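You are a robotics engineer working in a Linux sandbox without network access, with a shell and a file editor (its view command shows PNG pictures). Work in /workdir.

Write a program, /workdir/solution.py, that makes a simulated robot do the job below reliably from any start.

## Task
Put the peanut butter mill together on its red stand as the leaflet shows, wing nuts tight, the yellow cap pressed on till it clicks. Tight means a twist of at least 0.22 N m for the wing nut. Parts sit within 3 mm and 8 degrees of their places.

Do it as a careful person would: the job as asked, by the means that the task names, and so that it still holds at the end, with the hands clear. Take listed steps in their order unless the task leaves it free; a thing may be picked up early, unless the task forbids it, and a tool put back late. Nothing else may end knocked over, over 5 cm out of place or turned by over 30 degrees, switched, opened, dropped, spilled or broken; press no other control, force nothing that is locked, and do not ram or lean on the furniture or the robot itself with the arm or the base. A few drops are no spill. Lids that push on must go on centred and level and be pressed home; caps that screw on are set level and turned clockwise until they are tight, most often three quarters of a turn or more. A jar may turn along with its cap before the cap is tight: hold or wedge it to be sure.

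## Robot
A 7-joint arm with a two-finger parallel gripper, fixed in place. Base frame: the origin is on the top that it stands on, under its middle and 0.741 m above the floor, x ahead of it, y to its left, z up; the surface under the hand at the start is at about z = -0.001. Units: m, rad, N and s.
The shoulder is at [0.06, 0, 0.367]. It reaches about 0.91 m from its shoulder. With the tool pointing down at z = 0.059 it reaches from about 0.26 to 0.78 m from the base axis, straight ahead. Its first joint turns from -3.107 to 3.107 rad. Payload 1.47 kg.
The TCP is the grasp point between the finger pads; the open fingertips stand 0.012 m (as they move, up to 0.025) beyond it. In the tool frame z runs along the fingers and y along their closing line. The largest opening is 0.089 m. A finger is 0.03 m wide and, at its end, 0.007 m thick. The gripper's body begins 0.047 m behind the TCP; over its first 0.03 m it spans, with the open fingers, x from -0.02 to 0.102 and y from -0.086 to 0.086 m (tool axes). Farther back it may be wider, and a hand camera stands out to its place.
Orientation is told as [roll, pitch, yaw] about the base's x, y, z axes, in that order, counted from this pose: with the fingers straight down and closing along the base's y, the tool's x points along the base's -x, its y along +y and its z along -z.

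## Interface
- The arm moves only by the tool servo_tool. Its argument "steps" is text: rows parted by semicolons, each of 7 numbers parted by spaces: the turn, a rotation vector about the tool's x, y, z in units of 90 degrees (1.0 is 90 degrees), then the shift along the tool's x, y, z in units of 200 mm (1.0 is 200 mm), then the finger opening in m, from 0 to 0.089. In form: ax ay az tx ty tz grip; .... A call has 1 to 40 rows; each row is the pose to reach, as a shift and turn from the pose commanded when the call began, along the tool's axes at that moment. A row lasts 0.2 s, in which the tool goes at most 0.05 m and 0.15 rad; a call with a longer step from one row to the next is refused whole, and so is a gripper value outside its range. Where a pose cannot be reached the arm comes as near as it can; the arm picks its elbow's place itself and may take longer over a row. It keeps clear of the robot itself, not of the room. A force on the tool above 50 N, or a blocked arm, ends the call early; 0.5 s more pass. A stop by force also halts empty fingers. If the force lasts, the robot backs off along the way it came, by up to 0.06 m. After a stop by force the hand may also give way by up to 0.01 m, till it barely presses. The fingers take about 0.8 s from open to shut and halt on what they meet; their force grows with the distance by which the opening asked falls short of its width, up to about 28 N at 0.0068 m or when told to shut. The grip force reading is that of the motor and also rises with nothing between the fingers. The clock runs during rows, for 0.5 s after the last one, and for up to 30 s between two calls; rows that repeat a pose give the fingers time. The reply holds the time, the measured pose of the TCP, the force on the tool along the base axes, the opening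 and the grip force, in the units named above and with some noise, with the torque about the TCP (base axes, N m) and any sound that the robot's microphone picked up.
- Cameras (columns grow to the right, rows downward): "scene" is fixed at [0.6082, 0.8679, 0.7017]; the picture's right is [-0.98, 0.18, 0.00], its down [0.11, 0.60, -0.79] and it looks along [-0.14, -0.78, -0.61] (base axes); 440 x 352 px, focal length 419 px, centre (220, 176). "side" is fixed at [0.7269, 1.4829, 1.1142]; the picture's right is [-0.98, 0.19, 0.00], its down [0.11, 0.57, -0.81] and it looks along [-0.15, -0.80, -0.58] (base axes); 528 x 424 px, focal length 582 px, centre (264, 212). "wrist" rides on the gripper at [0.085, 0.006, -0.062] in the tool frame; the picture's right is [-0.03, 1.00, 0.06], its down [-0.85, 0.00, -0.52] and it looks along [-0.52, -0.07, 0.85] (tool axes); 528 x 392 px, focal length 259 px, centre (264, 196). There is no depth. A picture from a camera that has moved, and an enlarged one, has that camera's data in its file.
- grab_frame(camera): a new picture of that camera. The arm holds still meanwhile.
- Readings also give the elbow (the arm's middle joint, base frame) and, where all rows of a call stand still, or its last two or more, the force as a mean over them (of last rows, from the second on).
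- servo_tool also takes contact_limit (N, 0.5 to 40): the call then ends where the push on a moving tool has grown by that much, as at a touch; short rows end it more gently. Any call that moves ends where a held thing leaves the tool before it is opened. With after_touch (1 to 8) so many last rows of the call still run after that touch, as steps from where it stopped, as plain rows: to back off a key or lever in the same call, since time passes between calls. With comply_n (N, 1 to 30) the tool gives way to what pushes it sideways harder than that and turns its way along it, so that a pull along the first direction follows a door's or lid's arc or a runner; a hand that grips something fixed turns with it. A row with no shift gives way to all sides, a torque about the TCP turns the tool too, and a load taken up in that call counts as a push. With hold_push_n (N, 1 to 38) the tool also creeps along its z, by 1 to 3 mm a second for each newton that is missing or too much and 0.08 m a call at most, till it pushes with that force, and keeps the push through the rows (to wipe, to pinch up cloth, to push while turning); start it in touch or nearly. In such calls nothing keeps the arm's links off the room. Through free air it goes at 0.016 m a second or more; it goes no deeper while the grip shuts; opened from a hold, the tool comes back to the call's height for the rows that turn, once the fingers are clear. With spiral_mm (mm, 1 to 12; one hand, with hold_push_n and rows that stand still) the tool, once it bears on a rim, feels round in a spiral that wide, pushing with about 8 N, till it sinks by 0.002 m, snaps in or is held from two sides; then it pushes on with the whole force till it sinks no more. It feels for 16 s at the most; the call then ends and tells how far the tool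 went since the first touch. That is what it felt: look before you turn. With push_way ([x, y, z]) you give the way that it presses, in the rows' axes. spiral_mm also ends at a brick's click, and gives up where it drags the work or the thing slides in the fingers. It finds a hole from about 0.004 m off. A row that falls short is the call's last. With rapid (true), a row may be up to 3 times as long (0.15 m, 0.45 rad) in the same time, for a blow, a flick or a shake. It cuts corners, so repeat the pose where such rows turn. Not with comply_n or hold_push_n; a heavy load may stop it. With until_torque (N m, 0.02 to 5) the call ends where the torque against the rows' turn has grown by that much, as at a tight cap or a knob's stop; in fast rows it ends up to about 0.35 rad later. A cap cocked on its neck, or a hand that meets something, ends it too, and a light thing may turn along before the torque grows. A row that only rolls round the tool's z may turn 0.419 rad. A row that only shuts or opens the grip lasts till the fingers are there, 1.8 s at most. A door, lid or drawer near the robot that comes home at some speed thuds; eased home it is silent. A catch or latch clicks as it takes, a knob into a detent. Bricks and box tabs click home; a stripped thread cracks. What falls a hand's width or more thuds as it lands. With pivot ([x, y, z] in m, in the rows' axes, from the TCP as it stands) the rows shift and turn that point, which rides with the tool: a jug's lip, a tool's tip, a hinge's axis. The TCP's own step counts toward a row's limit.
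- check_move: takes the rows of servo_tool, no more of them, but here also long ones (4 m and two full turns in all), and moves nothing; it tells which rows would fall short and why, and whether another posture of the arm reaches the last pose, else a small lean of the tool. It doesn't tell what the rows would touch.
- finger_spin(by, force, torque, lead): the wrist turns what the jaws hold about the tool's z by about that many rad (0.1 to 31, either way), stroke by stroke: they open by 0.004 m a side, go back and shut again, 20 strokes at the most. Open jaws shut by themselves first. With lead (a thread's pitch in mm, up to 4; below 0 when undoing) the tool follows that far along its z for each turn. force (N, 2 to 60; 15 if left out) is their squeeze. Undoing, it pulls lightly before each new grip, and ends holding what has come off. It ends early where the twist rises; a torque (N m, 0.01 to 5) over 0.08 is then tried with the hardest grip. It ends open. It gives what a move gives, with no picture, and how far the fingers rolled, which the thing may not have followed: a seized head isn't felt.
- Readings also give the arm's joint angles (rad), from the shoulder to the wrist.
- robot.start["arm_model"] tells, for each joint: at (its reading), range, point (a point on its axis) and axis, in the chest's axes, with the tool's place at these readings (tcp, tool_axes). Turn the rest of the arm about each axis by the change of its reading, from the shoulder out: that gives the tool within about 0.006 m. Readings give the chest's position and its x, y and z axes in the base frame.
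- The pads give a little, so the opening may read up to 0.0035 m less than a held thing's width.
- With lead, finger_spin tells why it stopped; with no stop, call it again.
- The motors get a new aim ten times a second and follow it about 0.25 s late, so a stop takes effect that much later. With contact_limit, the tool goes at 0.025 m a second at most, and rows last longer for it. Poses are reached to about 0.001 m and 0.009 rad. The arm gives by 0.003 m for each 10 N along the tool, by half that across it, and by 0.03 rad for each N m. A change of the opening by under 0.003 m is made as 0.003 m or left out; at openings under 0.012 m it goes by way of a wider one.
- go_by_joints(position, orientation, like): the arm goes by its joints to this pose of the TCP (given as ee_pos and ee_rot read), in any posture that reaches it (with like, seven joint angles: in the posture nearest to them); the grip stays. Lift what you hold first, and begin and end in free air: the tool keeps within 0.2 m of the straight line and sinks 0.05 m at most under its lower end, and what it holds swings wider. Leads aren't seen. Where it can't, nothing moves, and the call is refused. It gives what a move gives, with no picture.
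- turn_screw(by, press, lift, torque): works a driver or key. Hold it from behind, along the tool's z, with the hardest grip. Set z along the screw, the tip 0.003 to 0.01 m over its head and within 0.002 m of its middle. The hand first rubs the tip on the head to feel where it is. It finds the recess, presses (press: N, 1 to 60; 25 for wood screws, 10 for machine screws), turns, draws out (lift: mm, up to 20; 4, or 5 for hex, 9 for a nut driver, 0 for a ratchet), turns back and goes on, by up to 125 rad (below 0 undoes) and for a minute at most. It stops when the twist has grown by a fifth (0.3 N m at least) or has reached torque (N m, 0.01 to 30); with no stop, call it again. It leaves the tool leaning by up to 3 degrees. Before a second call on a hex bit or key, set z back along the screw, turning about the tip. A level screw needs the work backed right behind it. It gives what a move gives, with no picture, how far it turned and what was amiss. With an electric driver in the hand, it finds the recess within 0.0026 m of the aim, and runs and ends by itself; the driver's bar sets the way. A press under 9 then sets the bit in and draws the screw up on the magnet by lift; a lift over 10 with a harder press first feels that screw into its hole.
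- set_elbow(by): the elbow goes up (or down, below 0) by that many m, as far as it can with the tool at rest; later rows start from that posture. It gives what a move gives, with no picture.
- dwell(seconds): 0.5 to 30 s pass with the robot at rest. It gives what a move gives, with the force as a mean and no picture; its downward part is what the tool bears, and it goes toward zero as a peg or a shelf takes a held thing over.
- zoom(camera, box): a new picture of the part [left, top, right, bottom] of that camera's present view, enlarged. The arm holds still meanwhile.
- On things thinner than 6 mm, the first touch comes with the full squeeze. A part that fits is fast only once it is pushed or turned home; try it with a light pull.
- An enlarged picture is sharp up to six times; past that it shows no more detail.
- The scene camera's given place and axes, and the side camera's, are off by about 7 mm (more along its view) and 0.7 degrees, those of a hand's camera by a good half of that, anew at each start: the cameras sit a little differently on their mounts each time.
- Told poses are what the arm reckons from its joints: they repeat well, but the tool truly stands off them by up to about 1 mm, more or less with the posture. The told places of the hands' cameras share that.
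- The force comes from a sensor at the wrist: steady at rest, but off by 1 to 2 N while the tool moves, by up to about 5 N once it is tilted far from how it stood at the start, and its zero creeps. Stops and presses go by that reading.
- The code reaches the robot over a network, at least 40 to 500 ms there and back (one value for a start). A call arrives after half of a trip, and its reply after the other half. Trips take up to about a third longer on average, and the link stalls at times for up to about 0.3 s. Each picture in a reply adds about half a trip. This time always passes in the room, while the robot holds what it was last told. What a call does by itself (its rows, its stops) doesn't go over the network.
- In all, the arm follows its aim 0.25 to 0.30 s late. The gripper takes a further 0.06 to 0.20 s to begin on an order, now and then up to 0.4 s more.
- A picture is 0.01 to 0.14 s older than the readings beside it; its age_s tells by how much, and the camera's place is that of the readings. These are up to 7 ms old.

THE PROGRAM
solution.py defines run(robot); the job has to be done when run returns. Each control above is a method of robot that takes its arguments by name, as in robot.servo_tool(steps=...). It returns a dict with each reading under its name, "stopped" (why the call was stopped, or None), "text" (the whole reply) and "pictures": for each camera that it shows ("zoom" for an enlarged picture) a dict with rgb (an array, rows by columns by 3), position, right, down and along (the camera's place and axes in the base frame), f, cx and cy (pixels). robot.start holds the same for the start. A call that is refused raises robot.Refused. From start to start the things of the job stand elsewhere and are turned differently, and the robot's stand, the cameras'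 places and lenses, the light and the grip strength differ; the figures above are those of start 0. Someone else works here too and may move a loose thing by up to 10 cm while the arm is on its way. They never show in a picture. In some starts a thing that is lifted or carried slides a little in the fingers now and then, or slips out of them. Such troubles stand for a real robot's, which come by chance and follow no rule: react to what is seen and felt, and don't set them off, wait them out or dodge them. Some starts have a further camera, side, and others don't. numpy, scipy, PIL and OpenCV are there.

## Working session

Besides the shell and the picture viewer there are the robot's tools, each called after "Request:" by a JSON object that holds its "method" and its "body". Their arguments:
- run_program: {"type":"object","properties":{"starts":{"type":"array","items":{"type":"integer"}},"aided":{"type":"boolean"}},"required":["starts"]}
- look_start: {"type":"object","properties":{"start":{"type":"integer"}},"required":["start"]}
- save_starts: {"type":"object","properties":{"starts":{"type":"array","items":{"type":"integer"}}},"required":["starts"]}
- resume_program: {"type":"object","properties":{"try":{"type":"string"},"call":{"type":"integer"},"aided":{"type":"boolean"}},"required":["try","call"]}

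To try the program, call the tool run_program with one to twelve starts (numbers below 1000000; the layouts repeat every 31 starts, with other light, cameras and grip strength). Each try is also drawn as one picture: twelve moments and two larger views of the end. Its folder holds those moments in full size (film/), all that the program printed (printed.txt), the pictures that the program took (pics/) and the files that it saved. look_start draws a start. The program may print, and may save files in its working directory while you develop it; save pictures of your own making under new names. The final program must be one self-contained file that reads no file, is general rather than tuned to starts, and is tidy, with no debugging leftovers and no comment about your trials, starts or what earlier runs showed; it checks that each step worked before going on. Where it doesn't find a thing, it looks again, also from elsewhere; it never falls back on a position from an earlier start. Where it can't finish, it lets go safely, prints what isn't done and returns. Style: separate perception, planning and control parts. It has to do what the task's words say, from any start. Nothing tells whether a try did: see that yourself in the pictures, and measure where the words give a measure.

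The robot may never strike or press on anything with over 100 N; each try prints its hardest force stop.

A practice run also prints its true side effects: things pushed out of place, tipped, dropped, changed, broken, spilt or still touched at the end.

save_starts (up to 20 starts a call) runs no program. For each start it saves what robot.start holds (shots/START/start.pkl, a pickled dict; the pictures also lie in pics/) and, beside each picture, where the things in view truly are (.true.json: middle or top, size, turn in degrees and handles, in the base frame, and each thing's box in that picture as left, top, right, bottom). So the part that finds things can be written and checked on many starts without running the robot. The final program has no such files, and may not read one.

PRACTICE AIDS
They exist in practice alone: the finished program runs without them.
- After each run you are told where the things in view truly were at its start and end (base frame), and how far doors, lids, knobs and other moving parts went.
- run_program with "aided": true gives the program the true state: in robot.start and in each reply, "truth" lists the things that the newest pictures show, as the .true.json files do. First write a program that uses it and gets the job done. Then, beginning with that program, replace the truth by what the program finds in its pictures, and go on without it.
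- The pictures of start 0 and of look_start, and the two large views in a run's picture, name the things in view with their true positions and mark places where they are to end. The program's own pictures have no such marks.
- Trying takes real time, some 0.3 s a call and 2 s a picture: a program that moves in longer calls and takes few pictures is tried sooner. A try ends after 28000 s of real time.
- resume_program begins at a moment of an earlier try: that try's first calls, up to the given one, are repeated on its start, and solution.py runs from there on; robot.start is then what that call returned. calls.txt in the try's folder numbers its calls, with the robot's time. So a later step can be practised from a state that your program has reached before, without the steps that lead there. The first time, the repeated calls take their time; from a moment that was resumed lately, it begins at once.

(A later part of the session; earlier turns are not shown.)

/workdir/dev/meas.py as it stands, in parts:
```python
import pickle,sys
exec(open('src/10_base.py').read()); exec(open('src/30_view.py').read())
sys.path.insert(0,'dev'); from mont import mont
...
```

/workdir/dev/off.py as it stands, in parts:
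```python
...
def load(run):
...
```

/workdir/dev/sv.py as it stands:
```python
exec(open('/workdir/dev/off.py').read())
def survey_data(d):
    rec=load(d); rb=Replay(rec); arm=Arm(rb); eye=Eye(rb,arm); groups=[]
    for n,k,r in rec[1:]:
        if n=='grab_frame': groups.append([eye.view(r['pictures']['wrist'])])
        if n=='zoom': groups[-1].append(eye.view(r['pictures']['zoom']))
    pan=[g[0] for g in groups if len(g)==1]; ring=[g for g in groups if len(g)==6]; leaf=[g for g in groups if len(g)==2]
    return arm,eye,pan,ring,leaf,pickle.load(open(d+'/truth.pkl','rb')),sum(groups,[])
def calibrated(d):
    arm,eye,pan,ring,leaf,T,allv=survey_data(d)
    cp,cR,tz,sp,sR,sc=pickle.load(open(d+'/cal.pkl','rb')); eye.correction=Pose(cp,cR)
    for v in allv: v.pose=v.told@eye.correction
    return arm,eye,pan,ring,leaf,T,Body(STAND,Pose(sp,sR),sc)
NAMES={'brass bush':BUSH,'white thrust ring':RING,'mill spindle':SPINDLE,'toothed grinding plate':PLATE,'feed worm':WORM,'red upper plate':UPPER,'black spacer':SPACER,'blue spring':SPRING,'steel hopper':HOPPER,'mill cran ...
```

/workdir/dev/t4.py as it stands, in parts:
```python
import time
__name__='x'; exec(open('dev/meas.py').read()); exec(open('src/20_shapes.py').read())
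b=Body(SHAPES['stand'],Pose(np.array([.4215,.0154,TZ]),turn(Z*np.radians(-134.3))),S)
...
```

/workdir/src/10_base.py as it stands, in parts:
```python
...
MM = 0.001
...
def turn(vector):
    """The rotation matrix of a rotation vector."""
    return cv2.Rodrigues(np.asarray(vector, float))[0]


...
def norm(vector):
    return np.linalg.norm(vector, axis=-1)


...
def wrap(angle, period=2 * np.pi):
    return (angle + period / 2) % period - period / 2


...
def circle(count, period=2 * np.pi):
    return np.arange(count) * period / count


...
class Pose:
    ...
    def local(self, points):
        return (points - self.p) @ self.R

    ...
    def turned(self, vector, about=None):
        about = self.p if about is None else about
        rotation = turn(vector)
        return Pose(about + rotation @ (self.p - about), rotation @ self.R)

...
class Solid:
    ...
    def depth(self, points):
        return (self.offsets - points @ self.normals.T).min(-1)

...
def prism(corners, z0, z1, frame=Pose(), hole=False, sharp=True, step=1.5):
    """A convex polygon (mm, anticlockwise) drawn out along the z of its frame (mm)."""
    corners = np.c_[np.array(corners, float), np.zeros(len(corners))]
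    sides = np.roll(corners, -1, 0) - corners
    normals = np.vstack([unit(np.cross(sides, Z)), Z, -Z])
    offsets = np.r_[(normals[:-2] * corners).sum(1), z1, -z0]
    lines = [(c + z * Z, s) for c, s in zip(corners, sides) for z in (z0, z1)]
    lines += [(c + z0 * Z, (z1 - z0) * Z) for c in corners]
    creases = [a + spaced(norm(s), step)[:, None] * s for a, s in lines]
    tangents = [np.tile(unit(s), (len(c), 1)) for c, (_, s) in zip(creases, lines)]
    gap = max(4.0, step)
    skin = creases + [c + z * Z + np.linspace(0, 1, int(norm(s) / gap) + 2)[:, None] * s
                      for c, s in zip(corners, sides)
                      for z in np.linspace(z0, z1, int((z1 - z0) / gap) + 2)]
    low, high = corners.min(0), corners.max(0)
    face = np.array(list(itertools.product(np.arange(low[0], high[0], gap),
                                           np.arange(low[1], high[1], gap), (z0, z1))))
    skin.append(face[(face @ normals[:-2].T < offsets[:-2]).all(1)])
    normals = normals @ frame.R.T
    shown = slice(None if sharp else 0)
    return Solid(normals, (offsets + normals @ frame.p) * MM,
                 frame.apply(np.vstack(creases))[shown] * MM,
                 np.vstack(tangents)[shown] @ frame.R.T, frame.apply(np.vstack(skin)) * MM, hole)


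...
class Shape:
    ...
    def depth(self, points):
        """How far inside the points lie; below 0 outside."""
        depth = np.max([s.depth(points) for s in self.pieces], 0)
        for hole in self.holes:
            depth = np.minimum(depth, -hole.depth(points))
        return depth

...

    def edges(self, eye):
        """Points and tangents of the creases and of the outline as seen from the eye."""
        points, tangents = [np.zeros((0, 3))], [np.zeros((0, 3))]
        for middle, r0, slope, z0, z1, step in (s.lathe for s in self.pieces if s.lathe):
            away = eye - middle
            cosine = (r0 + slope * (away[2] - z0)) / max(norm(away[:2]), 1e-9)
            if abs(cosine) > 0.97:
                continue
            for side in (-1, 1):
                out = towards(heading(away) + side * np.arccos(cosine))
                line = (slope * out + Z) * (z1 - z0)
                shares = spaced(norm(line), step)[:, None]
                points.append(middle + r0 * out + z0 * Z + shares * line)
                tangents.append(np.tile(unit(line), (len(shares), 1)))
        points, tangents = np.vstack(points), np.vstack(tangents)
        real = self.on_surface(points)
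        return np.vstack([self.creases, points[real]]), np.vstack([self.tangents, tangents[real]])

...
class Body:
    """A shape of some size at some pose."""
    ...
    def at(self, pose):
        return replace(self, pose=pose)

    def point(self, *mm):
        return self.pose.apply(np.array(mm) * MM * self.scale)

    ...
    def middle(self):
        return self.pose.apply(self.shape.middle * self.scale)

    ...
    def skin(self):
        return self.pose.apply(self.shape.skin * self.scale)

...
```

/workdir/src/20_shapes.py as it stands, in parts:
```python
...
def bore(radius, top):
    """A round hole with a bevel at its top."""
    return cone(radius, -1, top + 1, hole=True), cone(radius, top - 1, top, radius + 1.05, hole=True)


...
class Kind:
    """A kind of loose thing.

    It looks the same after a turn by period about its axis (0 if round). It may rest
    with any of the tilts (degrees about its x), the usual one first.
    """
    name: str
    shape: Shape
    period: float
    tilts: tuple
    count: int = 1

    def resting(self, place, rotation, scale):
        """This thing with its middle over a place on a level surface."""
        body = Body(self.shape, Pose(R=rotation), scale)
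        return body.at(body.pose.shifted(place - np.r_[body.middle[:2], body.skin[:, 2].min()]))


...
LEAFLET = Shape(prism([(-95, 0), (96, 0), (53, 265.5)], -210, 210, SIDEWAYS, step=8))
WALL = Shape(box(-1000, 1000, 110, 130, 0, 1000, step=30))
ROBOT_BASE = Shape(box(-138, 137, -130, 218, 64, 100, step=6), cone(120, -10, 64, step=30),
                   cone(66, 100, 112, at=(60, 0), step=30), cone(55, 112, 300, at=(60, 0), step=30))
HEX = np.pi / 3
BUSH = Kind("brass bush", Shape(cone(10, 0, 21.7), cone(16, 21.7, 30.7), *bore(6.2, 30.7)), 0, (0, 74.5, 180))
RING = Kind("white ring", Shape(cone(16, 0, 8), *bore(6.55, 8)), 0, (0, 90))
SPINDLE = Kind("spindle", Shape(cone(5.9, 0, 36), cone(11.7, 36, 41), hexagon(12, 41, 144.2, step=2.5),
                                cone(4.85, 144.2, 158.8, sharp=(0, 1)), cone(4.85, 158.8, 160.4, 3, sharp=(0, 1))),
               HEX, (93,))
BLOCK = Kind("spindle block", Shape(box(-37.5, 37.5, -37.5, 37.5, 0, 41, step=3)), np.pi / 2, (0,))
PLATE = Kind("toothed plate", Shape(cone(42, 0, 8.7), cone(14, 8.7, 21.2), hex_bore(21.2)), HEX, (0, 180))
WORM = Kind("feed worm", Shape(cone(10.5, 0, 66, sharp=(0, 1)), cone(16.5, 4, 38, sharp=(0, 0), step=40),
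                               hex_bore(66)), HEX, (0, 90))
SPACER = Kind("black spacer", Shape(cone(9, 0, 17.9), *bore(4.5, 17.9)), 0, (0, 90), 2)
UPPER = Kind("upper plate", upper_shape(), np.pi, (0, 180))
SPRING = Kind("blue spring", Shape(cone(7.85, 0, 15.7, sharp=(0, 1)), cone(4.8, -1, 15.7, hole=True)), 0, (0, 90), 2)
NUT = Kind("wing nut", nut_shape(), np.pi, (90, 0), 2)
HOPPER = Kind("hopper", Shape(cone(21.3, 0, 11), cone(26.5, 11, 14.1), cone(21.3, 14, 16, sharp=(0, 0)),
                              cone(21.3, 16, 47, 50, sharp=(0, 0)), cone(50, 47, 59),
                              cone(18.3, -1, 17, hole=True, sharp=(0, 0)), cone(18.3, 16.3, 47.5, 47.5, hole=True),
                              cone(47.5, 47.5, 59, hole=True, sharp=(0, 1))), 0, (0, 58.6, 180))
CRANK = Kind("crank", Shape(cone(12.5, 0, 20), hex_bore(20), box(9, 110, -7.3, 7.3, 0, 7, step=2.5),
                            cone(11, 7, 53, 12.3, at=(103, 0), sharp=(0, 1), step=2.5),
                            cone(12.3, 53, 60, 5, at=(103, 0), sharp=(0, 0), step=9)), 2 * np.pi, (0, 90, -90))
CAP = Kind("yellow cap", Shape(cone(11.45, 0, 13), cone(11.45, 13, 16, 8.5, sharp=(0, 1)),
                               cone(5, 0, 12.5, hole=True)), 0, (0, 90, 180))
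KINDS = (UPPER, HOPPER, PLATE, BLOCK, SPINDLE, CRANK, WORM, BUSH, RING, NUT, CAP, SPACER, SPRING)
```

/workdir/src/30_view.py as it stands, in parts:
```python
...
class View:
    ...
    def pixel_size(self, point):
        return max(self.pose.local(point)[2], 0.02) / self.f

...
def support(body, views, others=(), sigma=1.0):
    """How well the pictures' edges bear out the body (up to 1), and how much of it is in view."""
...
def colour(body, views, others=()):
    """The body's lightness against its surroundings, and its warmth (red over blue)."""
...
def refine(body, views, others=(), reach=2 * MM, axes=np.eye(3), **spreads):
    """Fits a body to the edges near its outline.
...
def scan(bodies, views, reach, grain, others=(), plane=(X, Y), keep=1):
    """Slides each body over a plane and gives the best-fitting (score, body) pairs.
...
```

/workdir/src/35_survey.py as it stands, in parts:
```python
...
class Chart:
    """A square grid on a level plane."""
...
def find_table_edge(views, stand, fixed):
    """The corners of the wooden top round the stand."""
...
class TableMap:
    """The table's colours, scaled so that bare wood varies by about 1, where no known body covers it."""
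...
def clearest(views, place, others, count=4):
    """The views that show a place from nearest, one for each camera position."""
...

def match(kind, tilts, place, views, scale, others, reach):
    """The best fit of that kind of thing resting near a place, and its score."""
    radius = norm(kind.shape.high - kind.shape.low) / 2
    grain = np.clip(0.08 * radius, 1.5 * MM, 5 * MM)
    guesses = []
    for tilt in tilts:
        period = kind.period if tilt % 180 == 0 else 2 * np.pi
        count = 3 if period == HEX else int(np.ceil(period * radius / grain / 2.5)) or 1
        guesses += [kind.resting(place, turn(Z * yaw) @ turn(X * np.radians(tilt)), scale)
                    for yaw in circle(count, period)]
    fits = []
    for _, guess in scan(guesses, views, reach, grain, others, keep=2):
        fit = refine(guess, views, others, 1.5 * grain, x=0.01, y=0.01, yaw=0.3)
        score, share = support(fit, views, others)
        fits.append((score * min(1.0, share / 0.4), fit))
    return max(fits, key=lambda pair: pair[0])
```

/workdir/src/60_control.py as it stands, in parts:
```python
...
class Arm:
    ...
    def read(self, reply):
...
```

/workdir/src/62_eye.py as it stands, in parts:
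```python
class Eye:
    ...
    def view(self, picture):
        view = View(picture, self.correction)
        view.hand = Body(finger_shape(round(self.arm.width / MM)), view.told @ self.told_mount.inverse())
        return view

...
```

View /workdir/v/a.png

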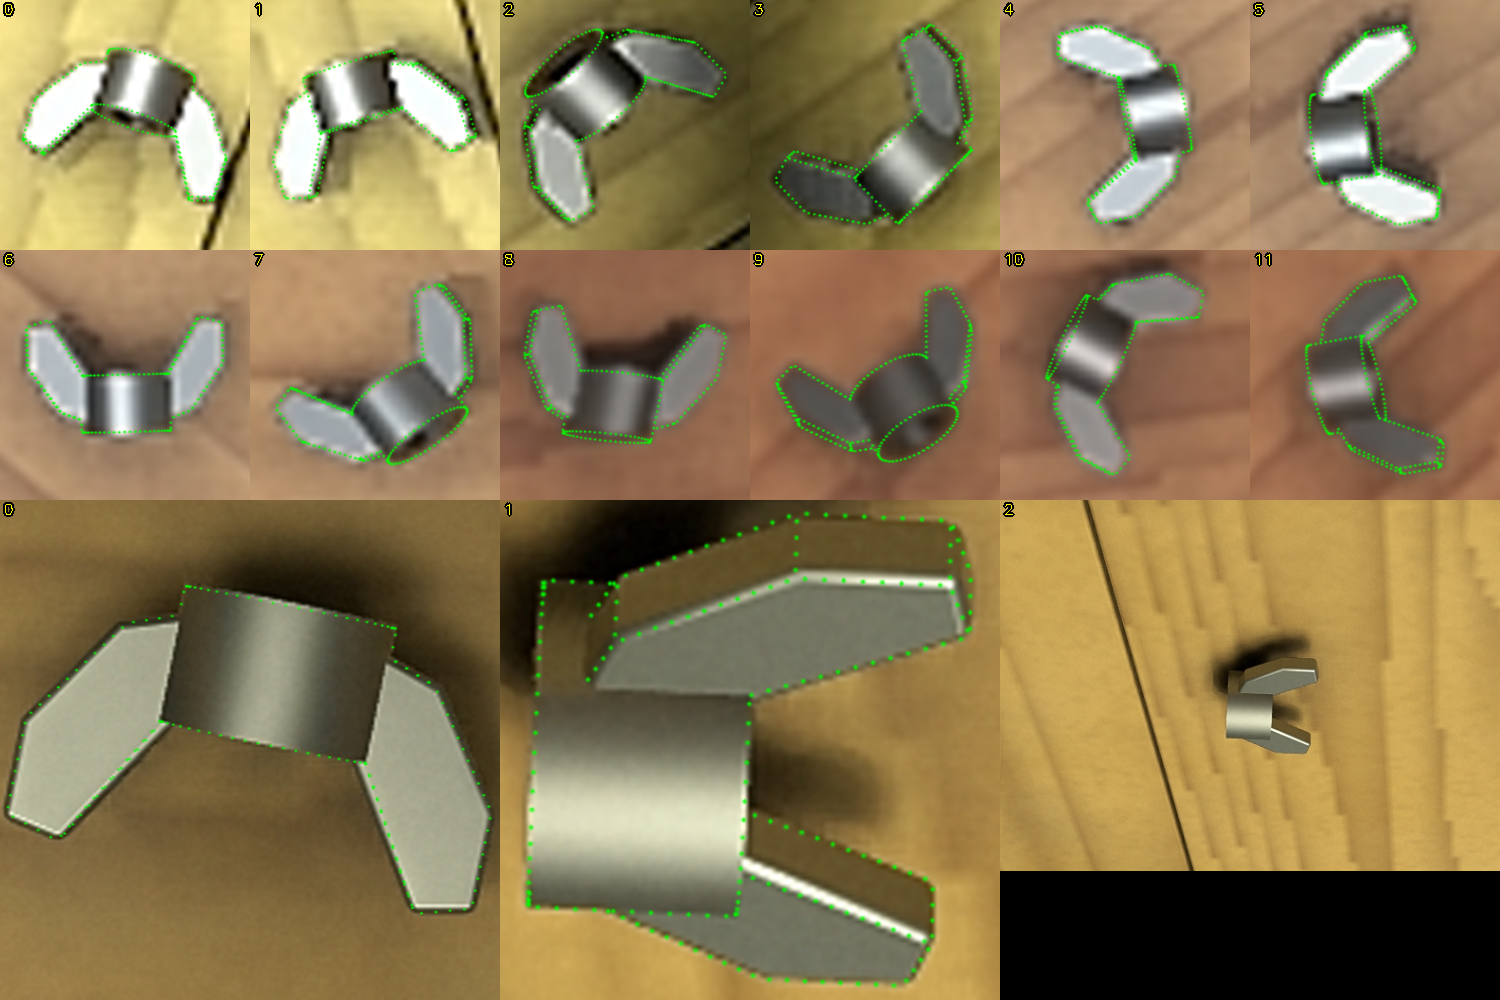

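```bash
cd /workdir && python3 - <<'E'
s=open('src/10_base.py').read()
s=s.replace("    lines += [(c + z0 * Z, (z1 - z0) * Z) for c in corners]\n","    lines += [(c + z0 * Z, (z1 - z0) * Z) for c in corners if z1 - z0 > 5]\n")
open('src/10_base.py','w').write(s)

s=open('src/20_shapes.py').read()
s=s.replace('''    with any of the tilts (degrees about its x), the usual one first.
''','''    with any of the tilts (degrees about its x), the usual one first. Its lightness and
    warmth, as colour() gives them, lie within the given bounds.
''').replace('''    count: int = 1

''','''    count: int = 1
    lightness: tuple = (-9, 9)
    warmth: tuple = (-9, 9)

''')
s=s.replace("*bore(6.2, 30.7)), 0, (0, 74.5, 180))","*bore(6.2, 30.7)),\n            0, (0, 74.5, 180), warmth=(0.3, 9))")
s=s.replace("*bore(6.55, 8)), 0, (0, 90))","*bore(6.55, 8)), 0, (0, 90),\n            lightness=(-0.2, 9), warmth=(-9, 0.35))")
s=s.replace("*bore(4.5, 17.9)), 0, (0, 90), 2)","*bore(4.5, 17.9)), 0, (0, 90), 2,\n              lightness=(-9, -0.3), warmth=(-0.05, 9))")
s=s.replace("hole=True)), 0, (0, 90), 2)","hole=True)),\n              0, (0, 90), 2, warmth=(-9, -0.1))")
s=s.replace("np.pi, (90, 0), 2)","np.pi, (90, 0), 2, warmth=(-0.1, 0.6))")
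s=s.replace("hole=True)), 0, (0, 90, 180))","hole=True)),\n           0, (0, 90, 180), lightness=(-0.2, 9), warmth=(0.3, 9))")
open('src/20_shapes.py','w').write(s)

s=open('src/35_survey.py').read()
a=s.index('def match(')
s=s[:a]+'''def likeness(kind, body, views, others):
    """How much the pictures look like that kind of thing in the body's place (up to 1)."""
    score, share = support(body, views, others)
    seen = colour(body, views, others)
    off = np.abs(seen - np.clip(seen, *np.transpose([kind.lightness, kind.warmth]))).sum()
    return score * min(1.0, share / 0.35) - min(0.4, 2 * off)


def best_fit(kind, guesses, views, others, reach, grain):
    """The likeness and the body of the best guess, once slid over the table and refined."""
    fits = [refine(guess, views, others, 1.5 * grain, x=0.01, y=0.01, yaw=0.3)
            for _, guess in scan(guesses, views, reach, grain, others, keep=2)]
    return max(((likeness(kind, fit, views, others), fit) for fit in fits), key=lambda pair: pair[0])


SEEN, SURE = 0.5, 0.72


@dataclass(eq=False)
class Part:
    """A loose thing; its body is None while its place is not known."""
    kind: Kind
    body: Body = None
    fitted: bool = False


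class Scene:
    """What is known of the table and of the things on it."""

    def __init__(self, stand, leaflet, views):
        self.stand, self.scale, self.table_z = stand, stand.scale, stand.pose.p[2]
        self.fixed = [stand, leaflet, Body(ROBOT_BASE, Pose())]
        self.wall = Body(WALL, leaflet.pose)
        self.corners = find_table_edge(views, stand, self.fixed)
        self.parts = [Part(kind) for kind in KINDS for _ in range(kind.count)]

    def bodies(self, *but):
        return self.fixed + [part.body for part in self.parts if part.body and part not in but]

    def of_kind(self, kind):
        return [part for part in self.parts if part.kind is kind]

    def missing(self, *kinds):
        return [part for part in self.parts if part.kind in kinds and not part.body]

    def match(self, kind, tilt, place, views, reach):
        radius = kind.shape.radius
        grain = np.clip(0.08 * radius, 1.5 * MM, 5 * MM)
        period = kind.period if tilt % 180 == 0 else 2 * np.pi
        count = 3 if period == HEX else max(1, int(np.ceil(period * radius / grain / 2.5)))
        guesses = [kind.resting(place, turn(Z * yaw) @ turn(X * np.radians(tilt)), self.scale)
                   for yaw in circle(count, period)]
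        return best_fit(kind, guesses, views, self.bodies(), reach, grain)

    def identify(self, coarse, fine, middle, half, fallen):
        """Looks for the missing parts in a square of the table; if fallen, on any of their faces."""
        chart = Chart(np.r_[middle[:2], self.table_z], half, 2 * MM)
        for kinds, radius, reach, tries in (((UPPER, HOPPER, PLATE, BLOCK), 0.045, 0.04, 6),
                                            ((CRANK, SPINDLE), 0.022, 0.075, 12),
                                            ((WORM, BUSH, RING, NUT, CAP, SPACER, SPRING), 0.013, 0.018, 14)):
            self.spot_spindle(fine)
            parts, finds = self.missing(*kinds), []
            if not parts:
                continue
            spots = TableMap(coarse, chart, self.corners, self.bodies()).spots(radius)
            for place in itertools.islice(spots, tries + 2 * len(parts)):
                views = clearest(fine, place, self.bodies())
                if not views or not self.missing(*kinds) or self.is_taken(place):
                    continue
                here = [(*self.match(kind, tilt, place, views, reach), kind) for kind in kinds
                        if self.missing(kind) for tilt in kind.tilts[:None if fallen else 1]]
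                self.assign(here, SURE)
                finds += here
            self.assign(finds, SEEN)

    def is_taken(self, place):
        return any(norm((part.body.skin - place)[:, :2]).min() < 6 * MM for part in self.parts
                   if part.body and not part.fitted)

    def assign(self, finds, least):
        for score, body, kind in sorted(finds, key=lambda find: -find[0]):
            if score > least and self.missing(kind) and not any(body.overlaps(b) for b in self.bodies()):
                self.missing(kind)[0].body = body

    def spot_spindle(self, views):
        """Looks for the missing spindle in its block."""
        block = self.of_kind(BLOCK)[0].body
        for part in self.missing(SPINDLE) if block else ():
            views = clearest(views, block.point(0, 0, 90), self.fixed)
            guesses = [Body(SPINDLE.shape, Pose(block.point(0, 0, 5), turn(Z * yaw)), self.scale)
                       for yaw in circle(4, HEX)]
            if views:
                score, body = best_fit(SPINDLE, guesses, views, self.bodies(), 3 * MM, 1.5 * MM)
                part.body = body if score > 0.4 else None

    def refit(self, part, view):
        """Corrects a loose part's place from a close picture; forgets it if it is not there."""
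        yaws = circle(8, HEX) - HEX / 2 if part.kind.period == HEX and part.body.pose.tilt < 0.1 else [0]
        guesses = [part.body.at(part.body.pose.turned(Z * yaw)) for yaw in yaws]
        score, body = best_fit(part.kind, guesses, [view], self.bodies(part), 7 * MM, 1 * MM)
        part.body = body if score > 0.4 else None
        return part.body is not None

    def review(self, view):
        """Forgets the loose parts that the view shows to be gone; tells whether there were any."""
        gone = []
        for part in self.parts:
            if part.body and not part.fitted and view.pixel_size(part.body.middle) < 1.4 * MM:
                others = self.bodies(part)
                if support(part.body, [view], others)[1] > 0.7:
                    fit = refine(part.body, [view], others, 3 * MM, x=2 * MM, y=2 * MM, yaw=0.1)
                    gone += [part] * int(support(fit, [view], others)[0] < 0.3)
        for part in gone:
            part.body = None
        return bool(gone)


'''
open('src/35_survey.py','w').write(s)
s=open('src/10_base.py').read()
s=s.replace('''    def edges(self, eye):
        points, tangents = self.shape.edges(''','''    def overlaps(self, other):
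        if norm(self.middle - other.middle) > self.radius + other.radius:
            return False
        return any((b.shape.depth(b.pose.local(a.skin[::3]) / b.scale) > 2 * MM).sum() > 3
                   for a, b in ((self, other), (other, self))) or norm(self.middle - other.middle) < 8 * MM

    def edges(self, eye):
        points, tangents = self.shape.edges(''')
open('src/10_base.py','w').write(s)
E
cat > dev/t11.py <<'E'
exec(open('dev/sv.py').read())
for d in sys.argv[1:]:
    arm,eye,pan,ring,leaf,T,s=calibrated(d); lp,lR,ls,E=pickle.load(open(d+'/leaf.pkl','rb'))
    W=[g[0] for g in ring]; Q=sum([g[1:5] for g in ring],[]); t0=time.time()
    sc=Scene(s,Body(LEAFLET,Pose(lp,lR),ls),W); sc.identify(W,Q,s.pose.p,.55,False); o=[]; t0=time.time()-t0
    for p in sc.parts:
        if not p.body: o.append('MISSING '+p.kind.name); continue
        tt=[t for t in T if NAMES.get(t['name']) is p.kind]
        if not tt: continue
        t=min(tt,key=lambda t:norm((t['centre']-p.body.middle)[:2])); e=norm((t['centre']-p.body.middle)[:2])
        l=likeness(p.kind,p.body,clearest(Q,p.body.middle,sc.bodies(p)),sc.bodies(p))
        dy=np.degrees(wrap(p.body.pose.yaw-np.radians(t['yaw']),min(np.pi,p.kind.period))) if p.kind.period else 0
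        if e>.0025 or l<.68 or abs(dy)>5: o.append(f'{p.kind.name} e{e*1000:.1f} y{dy:.0f} l{l:.2f}')
    print(d[5:],round(t0),'; '.join(o))
    pickle.dump([(p.body.pose.p,p.body.pose.R) if p.body else None for p in sc.parts],open(d+'/parts.pkl','wb'))
E
export OMP_NUM_THREADS=1 OPENBLAS_NUM_THREADS=1; ls -d runs/010* | xargs -P2 -n6 python3 dev/t11.py
```

```text
010_start0 19 
010_start11 24 wing nut e0.9 y-0 l0.65
010_start12 35 toothed plate e1.0 y-18 l0.74; feed worm e0.5 y5 l0.74; wing nut e1.8 y1 l0.64; wing nut e1.5 y1 l0.57
010_start19 24 wing nut e1.3 y-0 l0.62; wing nut e0.9 y-0 l0.59
010_start22 20 feed worm e0.2 y6 l0.74; wing nut e0.9 y-1 l0.67; wing nut e1.3 y-1 l0.65
010_start23 22 feed worm e0.2 y-7 l0.73; wing nut e0.7 y-1 l0.67
010_start25 27 feed worm e1.8 y7 l0.73; white ring e3.4 y0 l0.85; wing nut e1.8 y1 l0.60; wing nut e318.6 y-86 l0.58
010_start28 35 toothed plate e1.1 y-6 l0.76; wing nut e1.2 y-0 l0.67; wing nut e1.0 y-0 l0.65
010_start3 32 wing nut e0.9 y-0 l0.65
010_start4 24 wing nut e0.8 y-0 l0.67; wing nut e0.8 y1 l0.65
010_start7 33 toothed plate e0.9 y-4 l0.68; wing nut e1.4 y0 l0.60; wing nut e1.1 y0 l0.59
010_start9 20 
```

```bash
cd /workdir && ls && wc -l src/*.py dev/*.py
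```

```text
__pycache__
dev
pics
runs
shots
solution.py
src
start0
v
  310 src/10_base.py
  108 src/20_shapes.py
  229 src/30_view.py
  285 src/35_survey.py
  173 src/50_plan.py
   92 src/60_control.py
   40 src/62_eye.py
   50 dev/cal.py
   17 dev/e1.py
   17 dev/e2.py
   18 dev/e3.py
   38 dev/e4.py
   24 dev/e5.py
   41 dev/e6.py
   38 dev/harness.py
   97 dev/lib0.py
   39 dev/meas.py
   33 dev/meas2.py
   14 dev/mont.py
   35 dev/off.py
   16 dev/plot.py
   13 dev/summ.py
   14 dev/sv.py
    7 dev/t1.py
   16 dev/t10.py
   15 dev/t11.py
    4 dev/t12.py
   17 dev/t13.py
   10 dev/t2.py
   16 dev/t3.py
    8 dev/t4.py
   18 dev/t5.py
    6 dev/t6.py
   16 dev/t7.py
   12 dev/t8.py
   14 dev/t9.py
 1900 total
```

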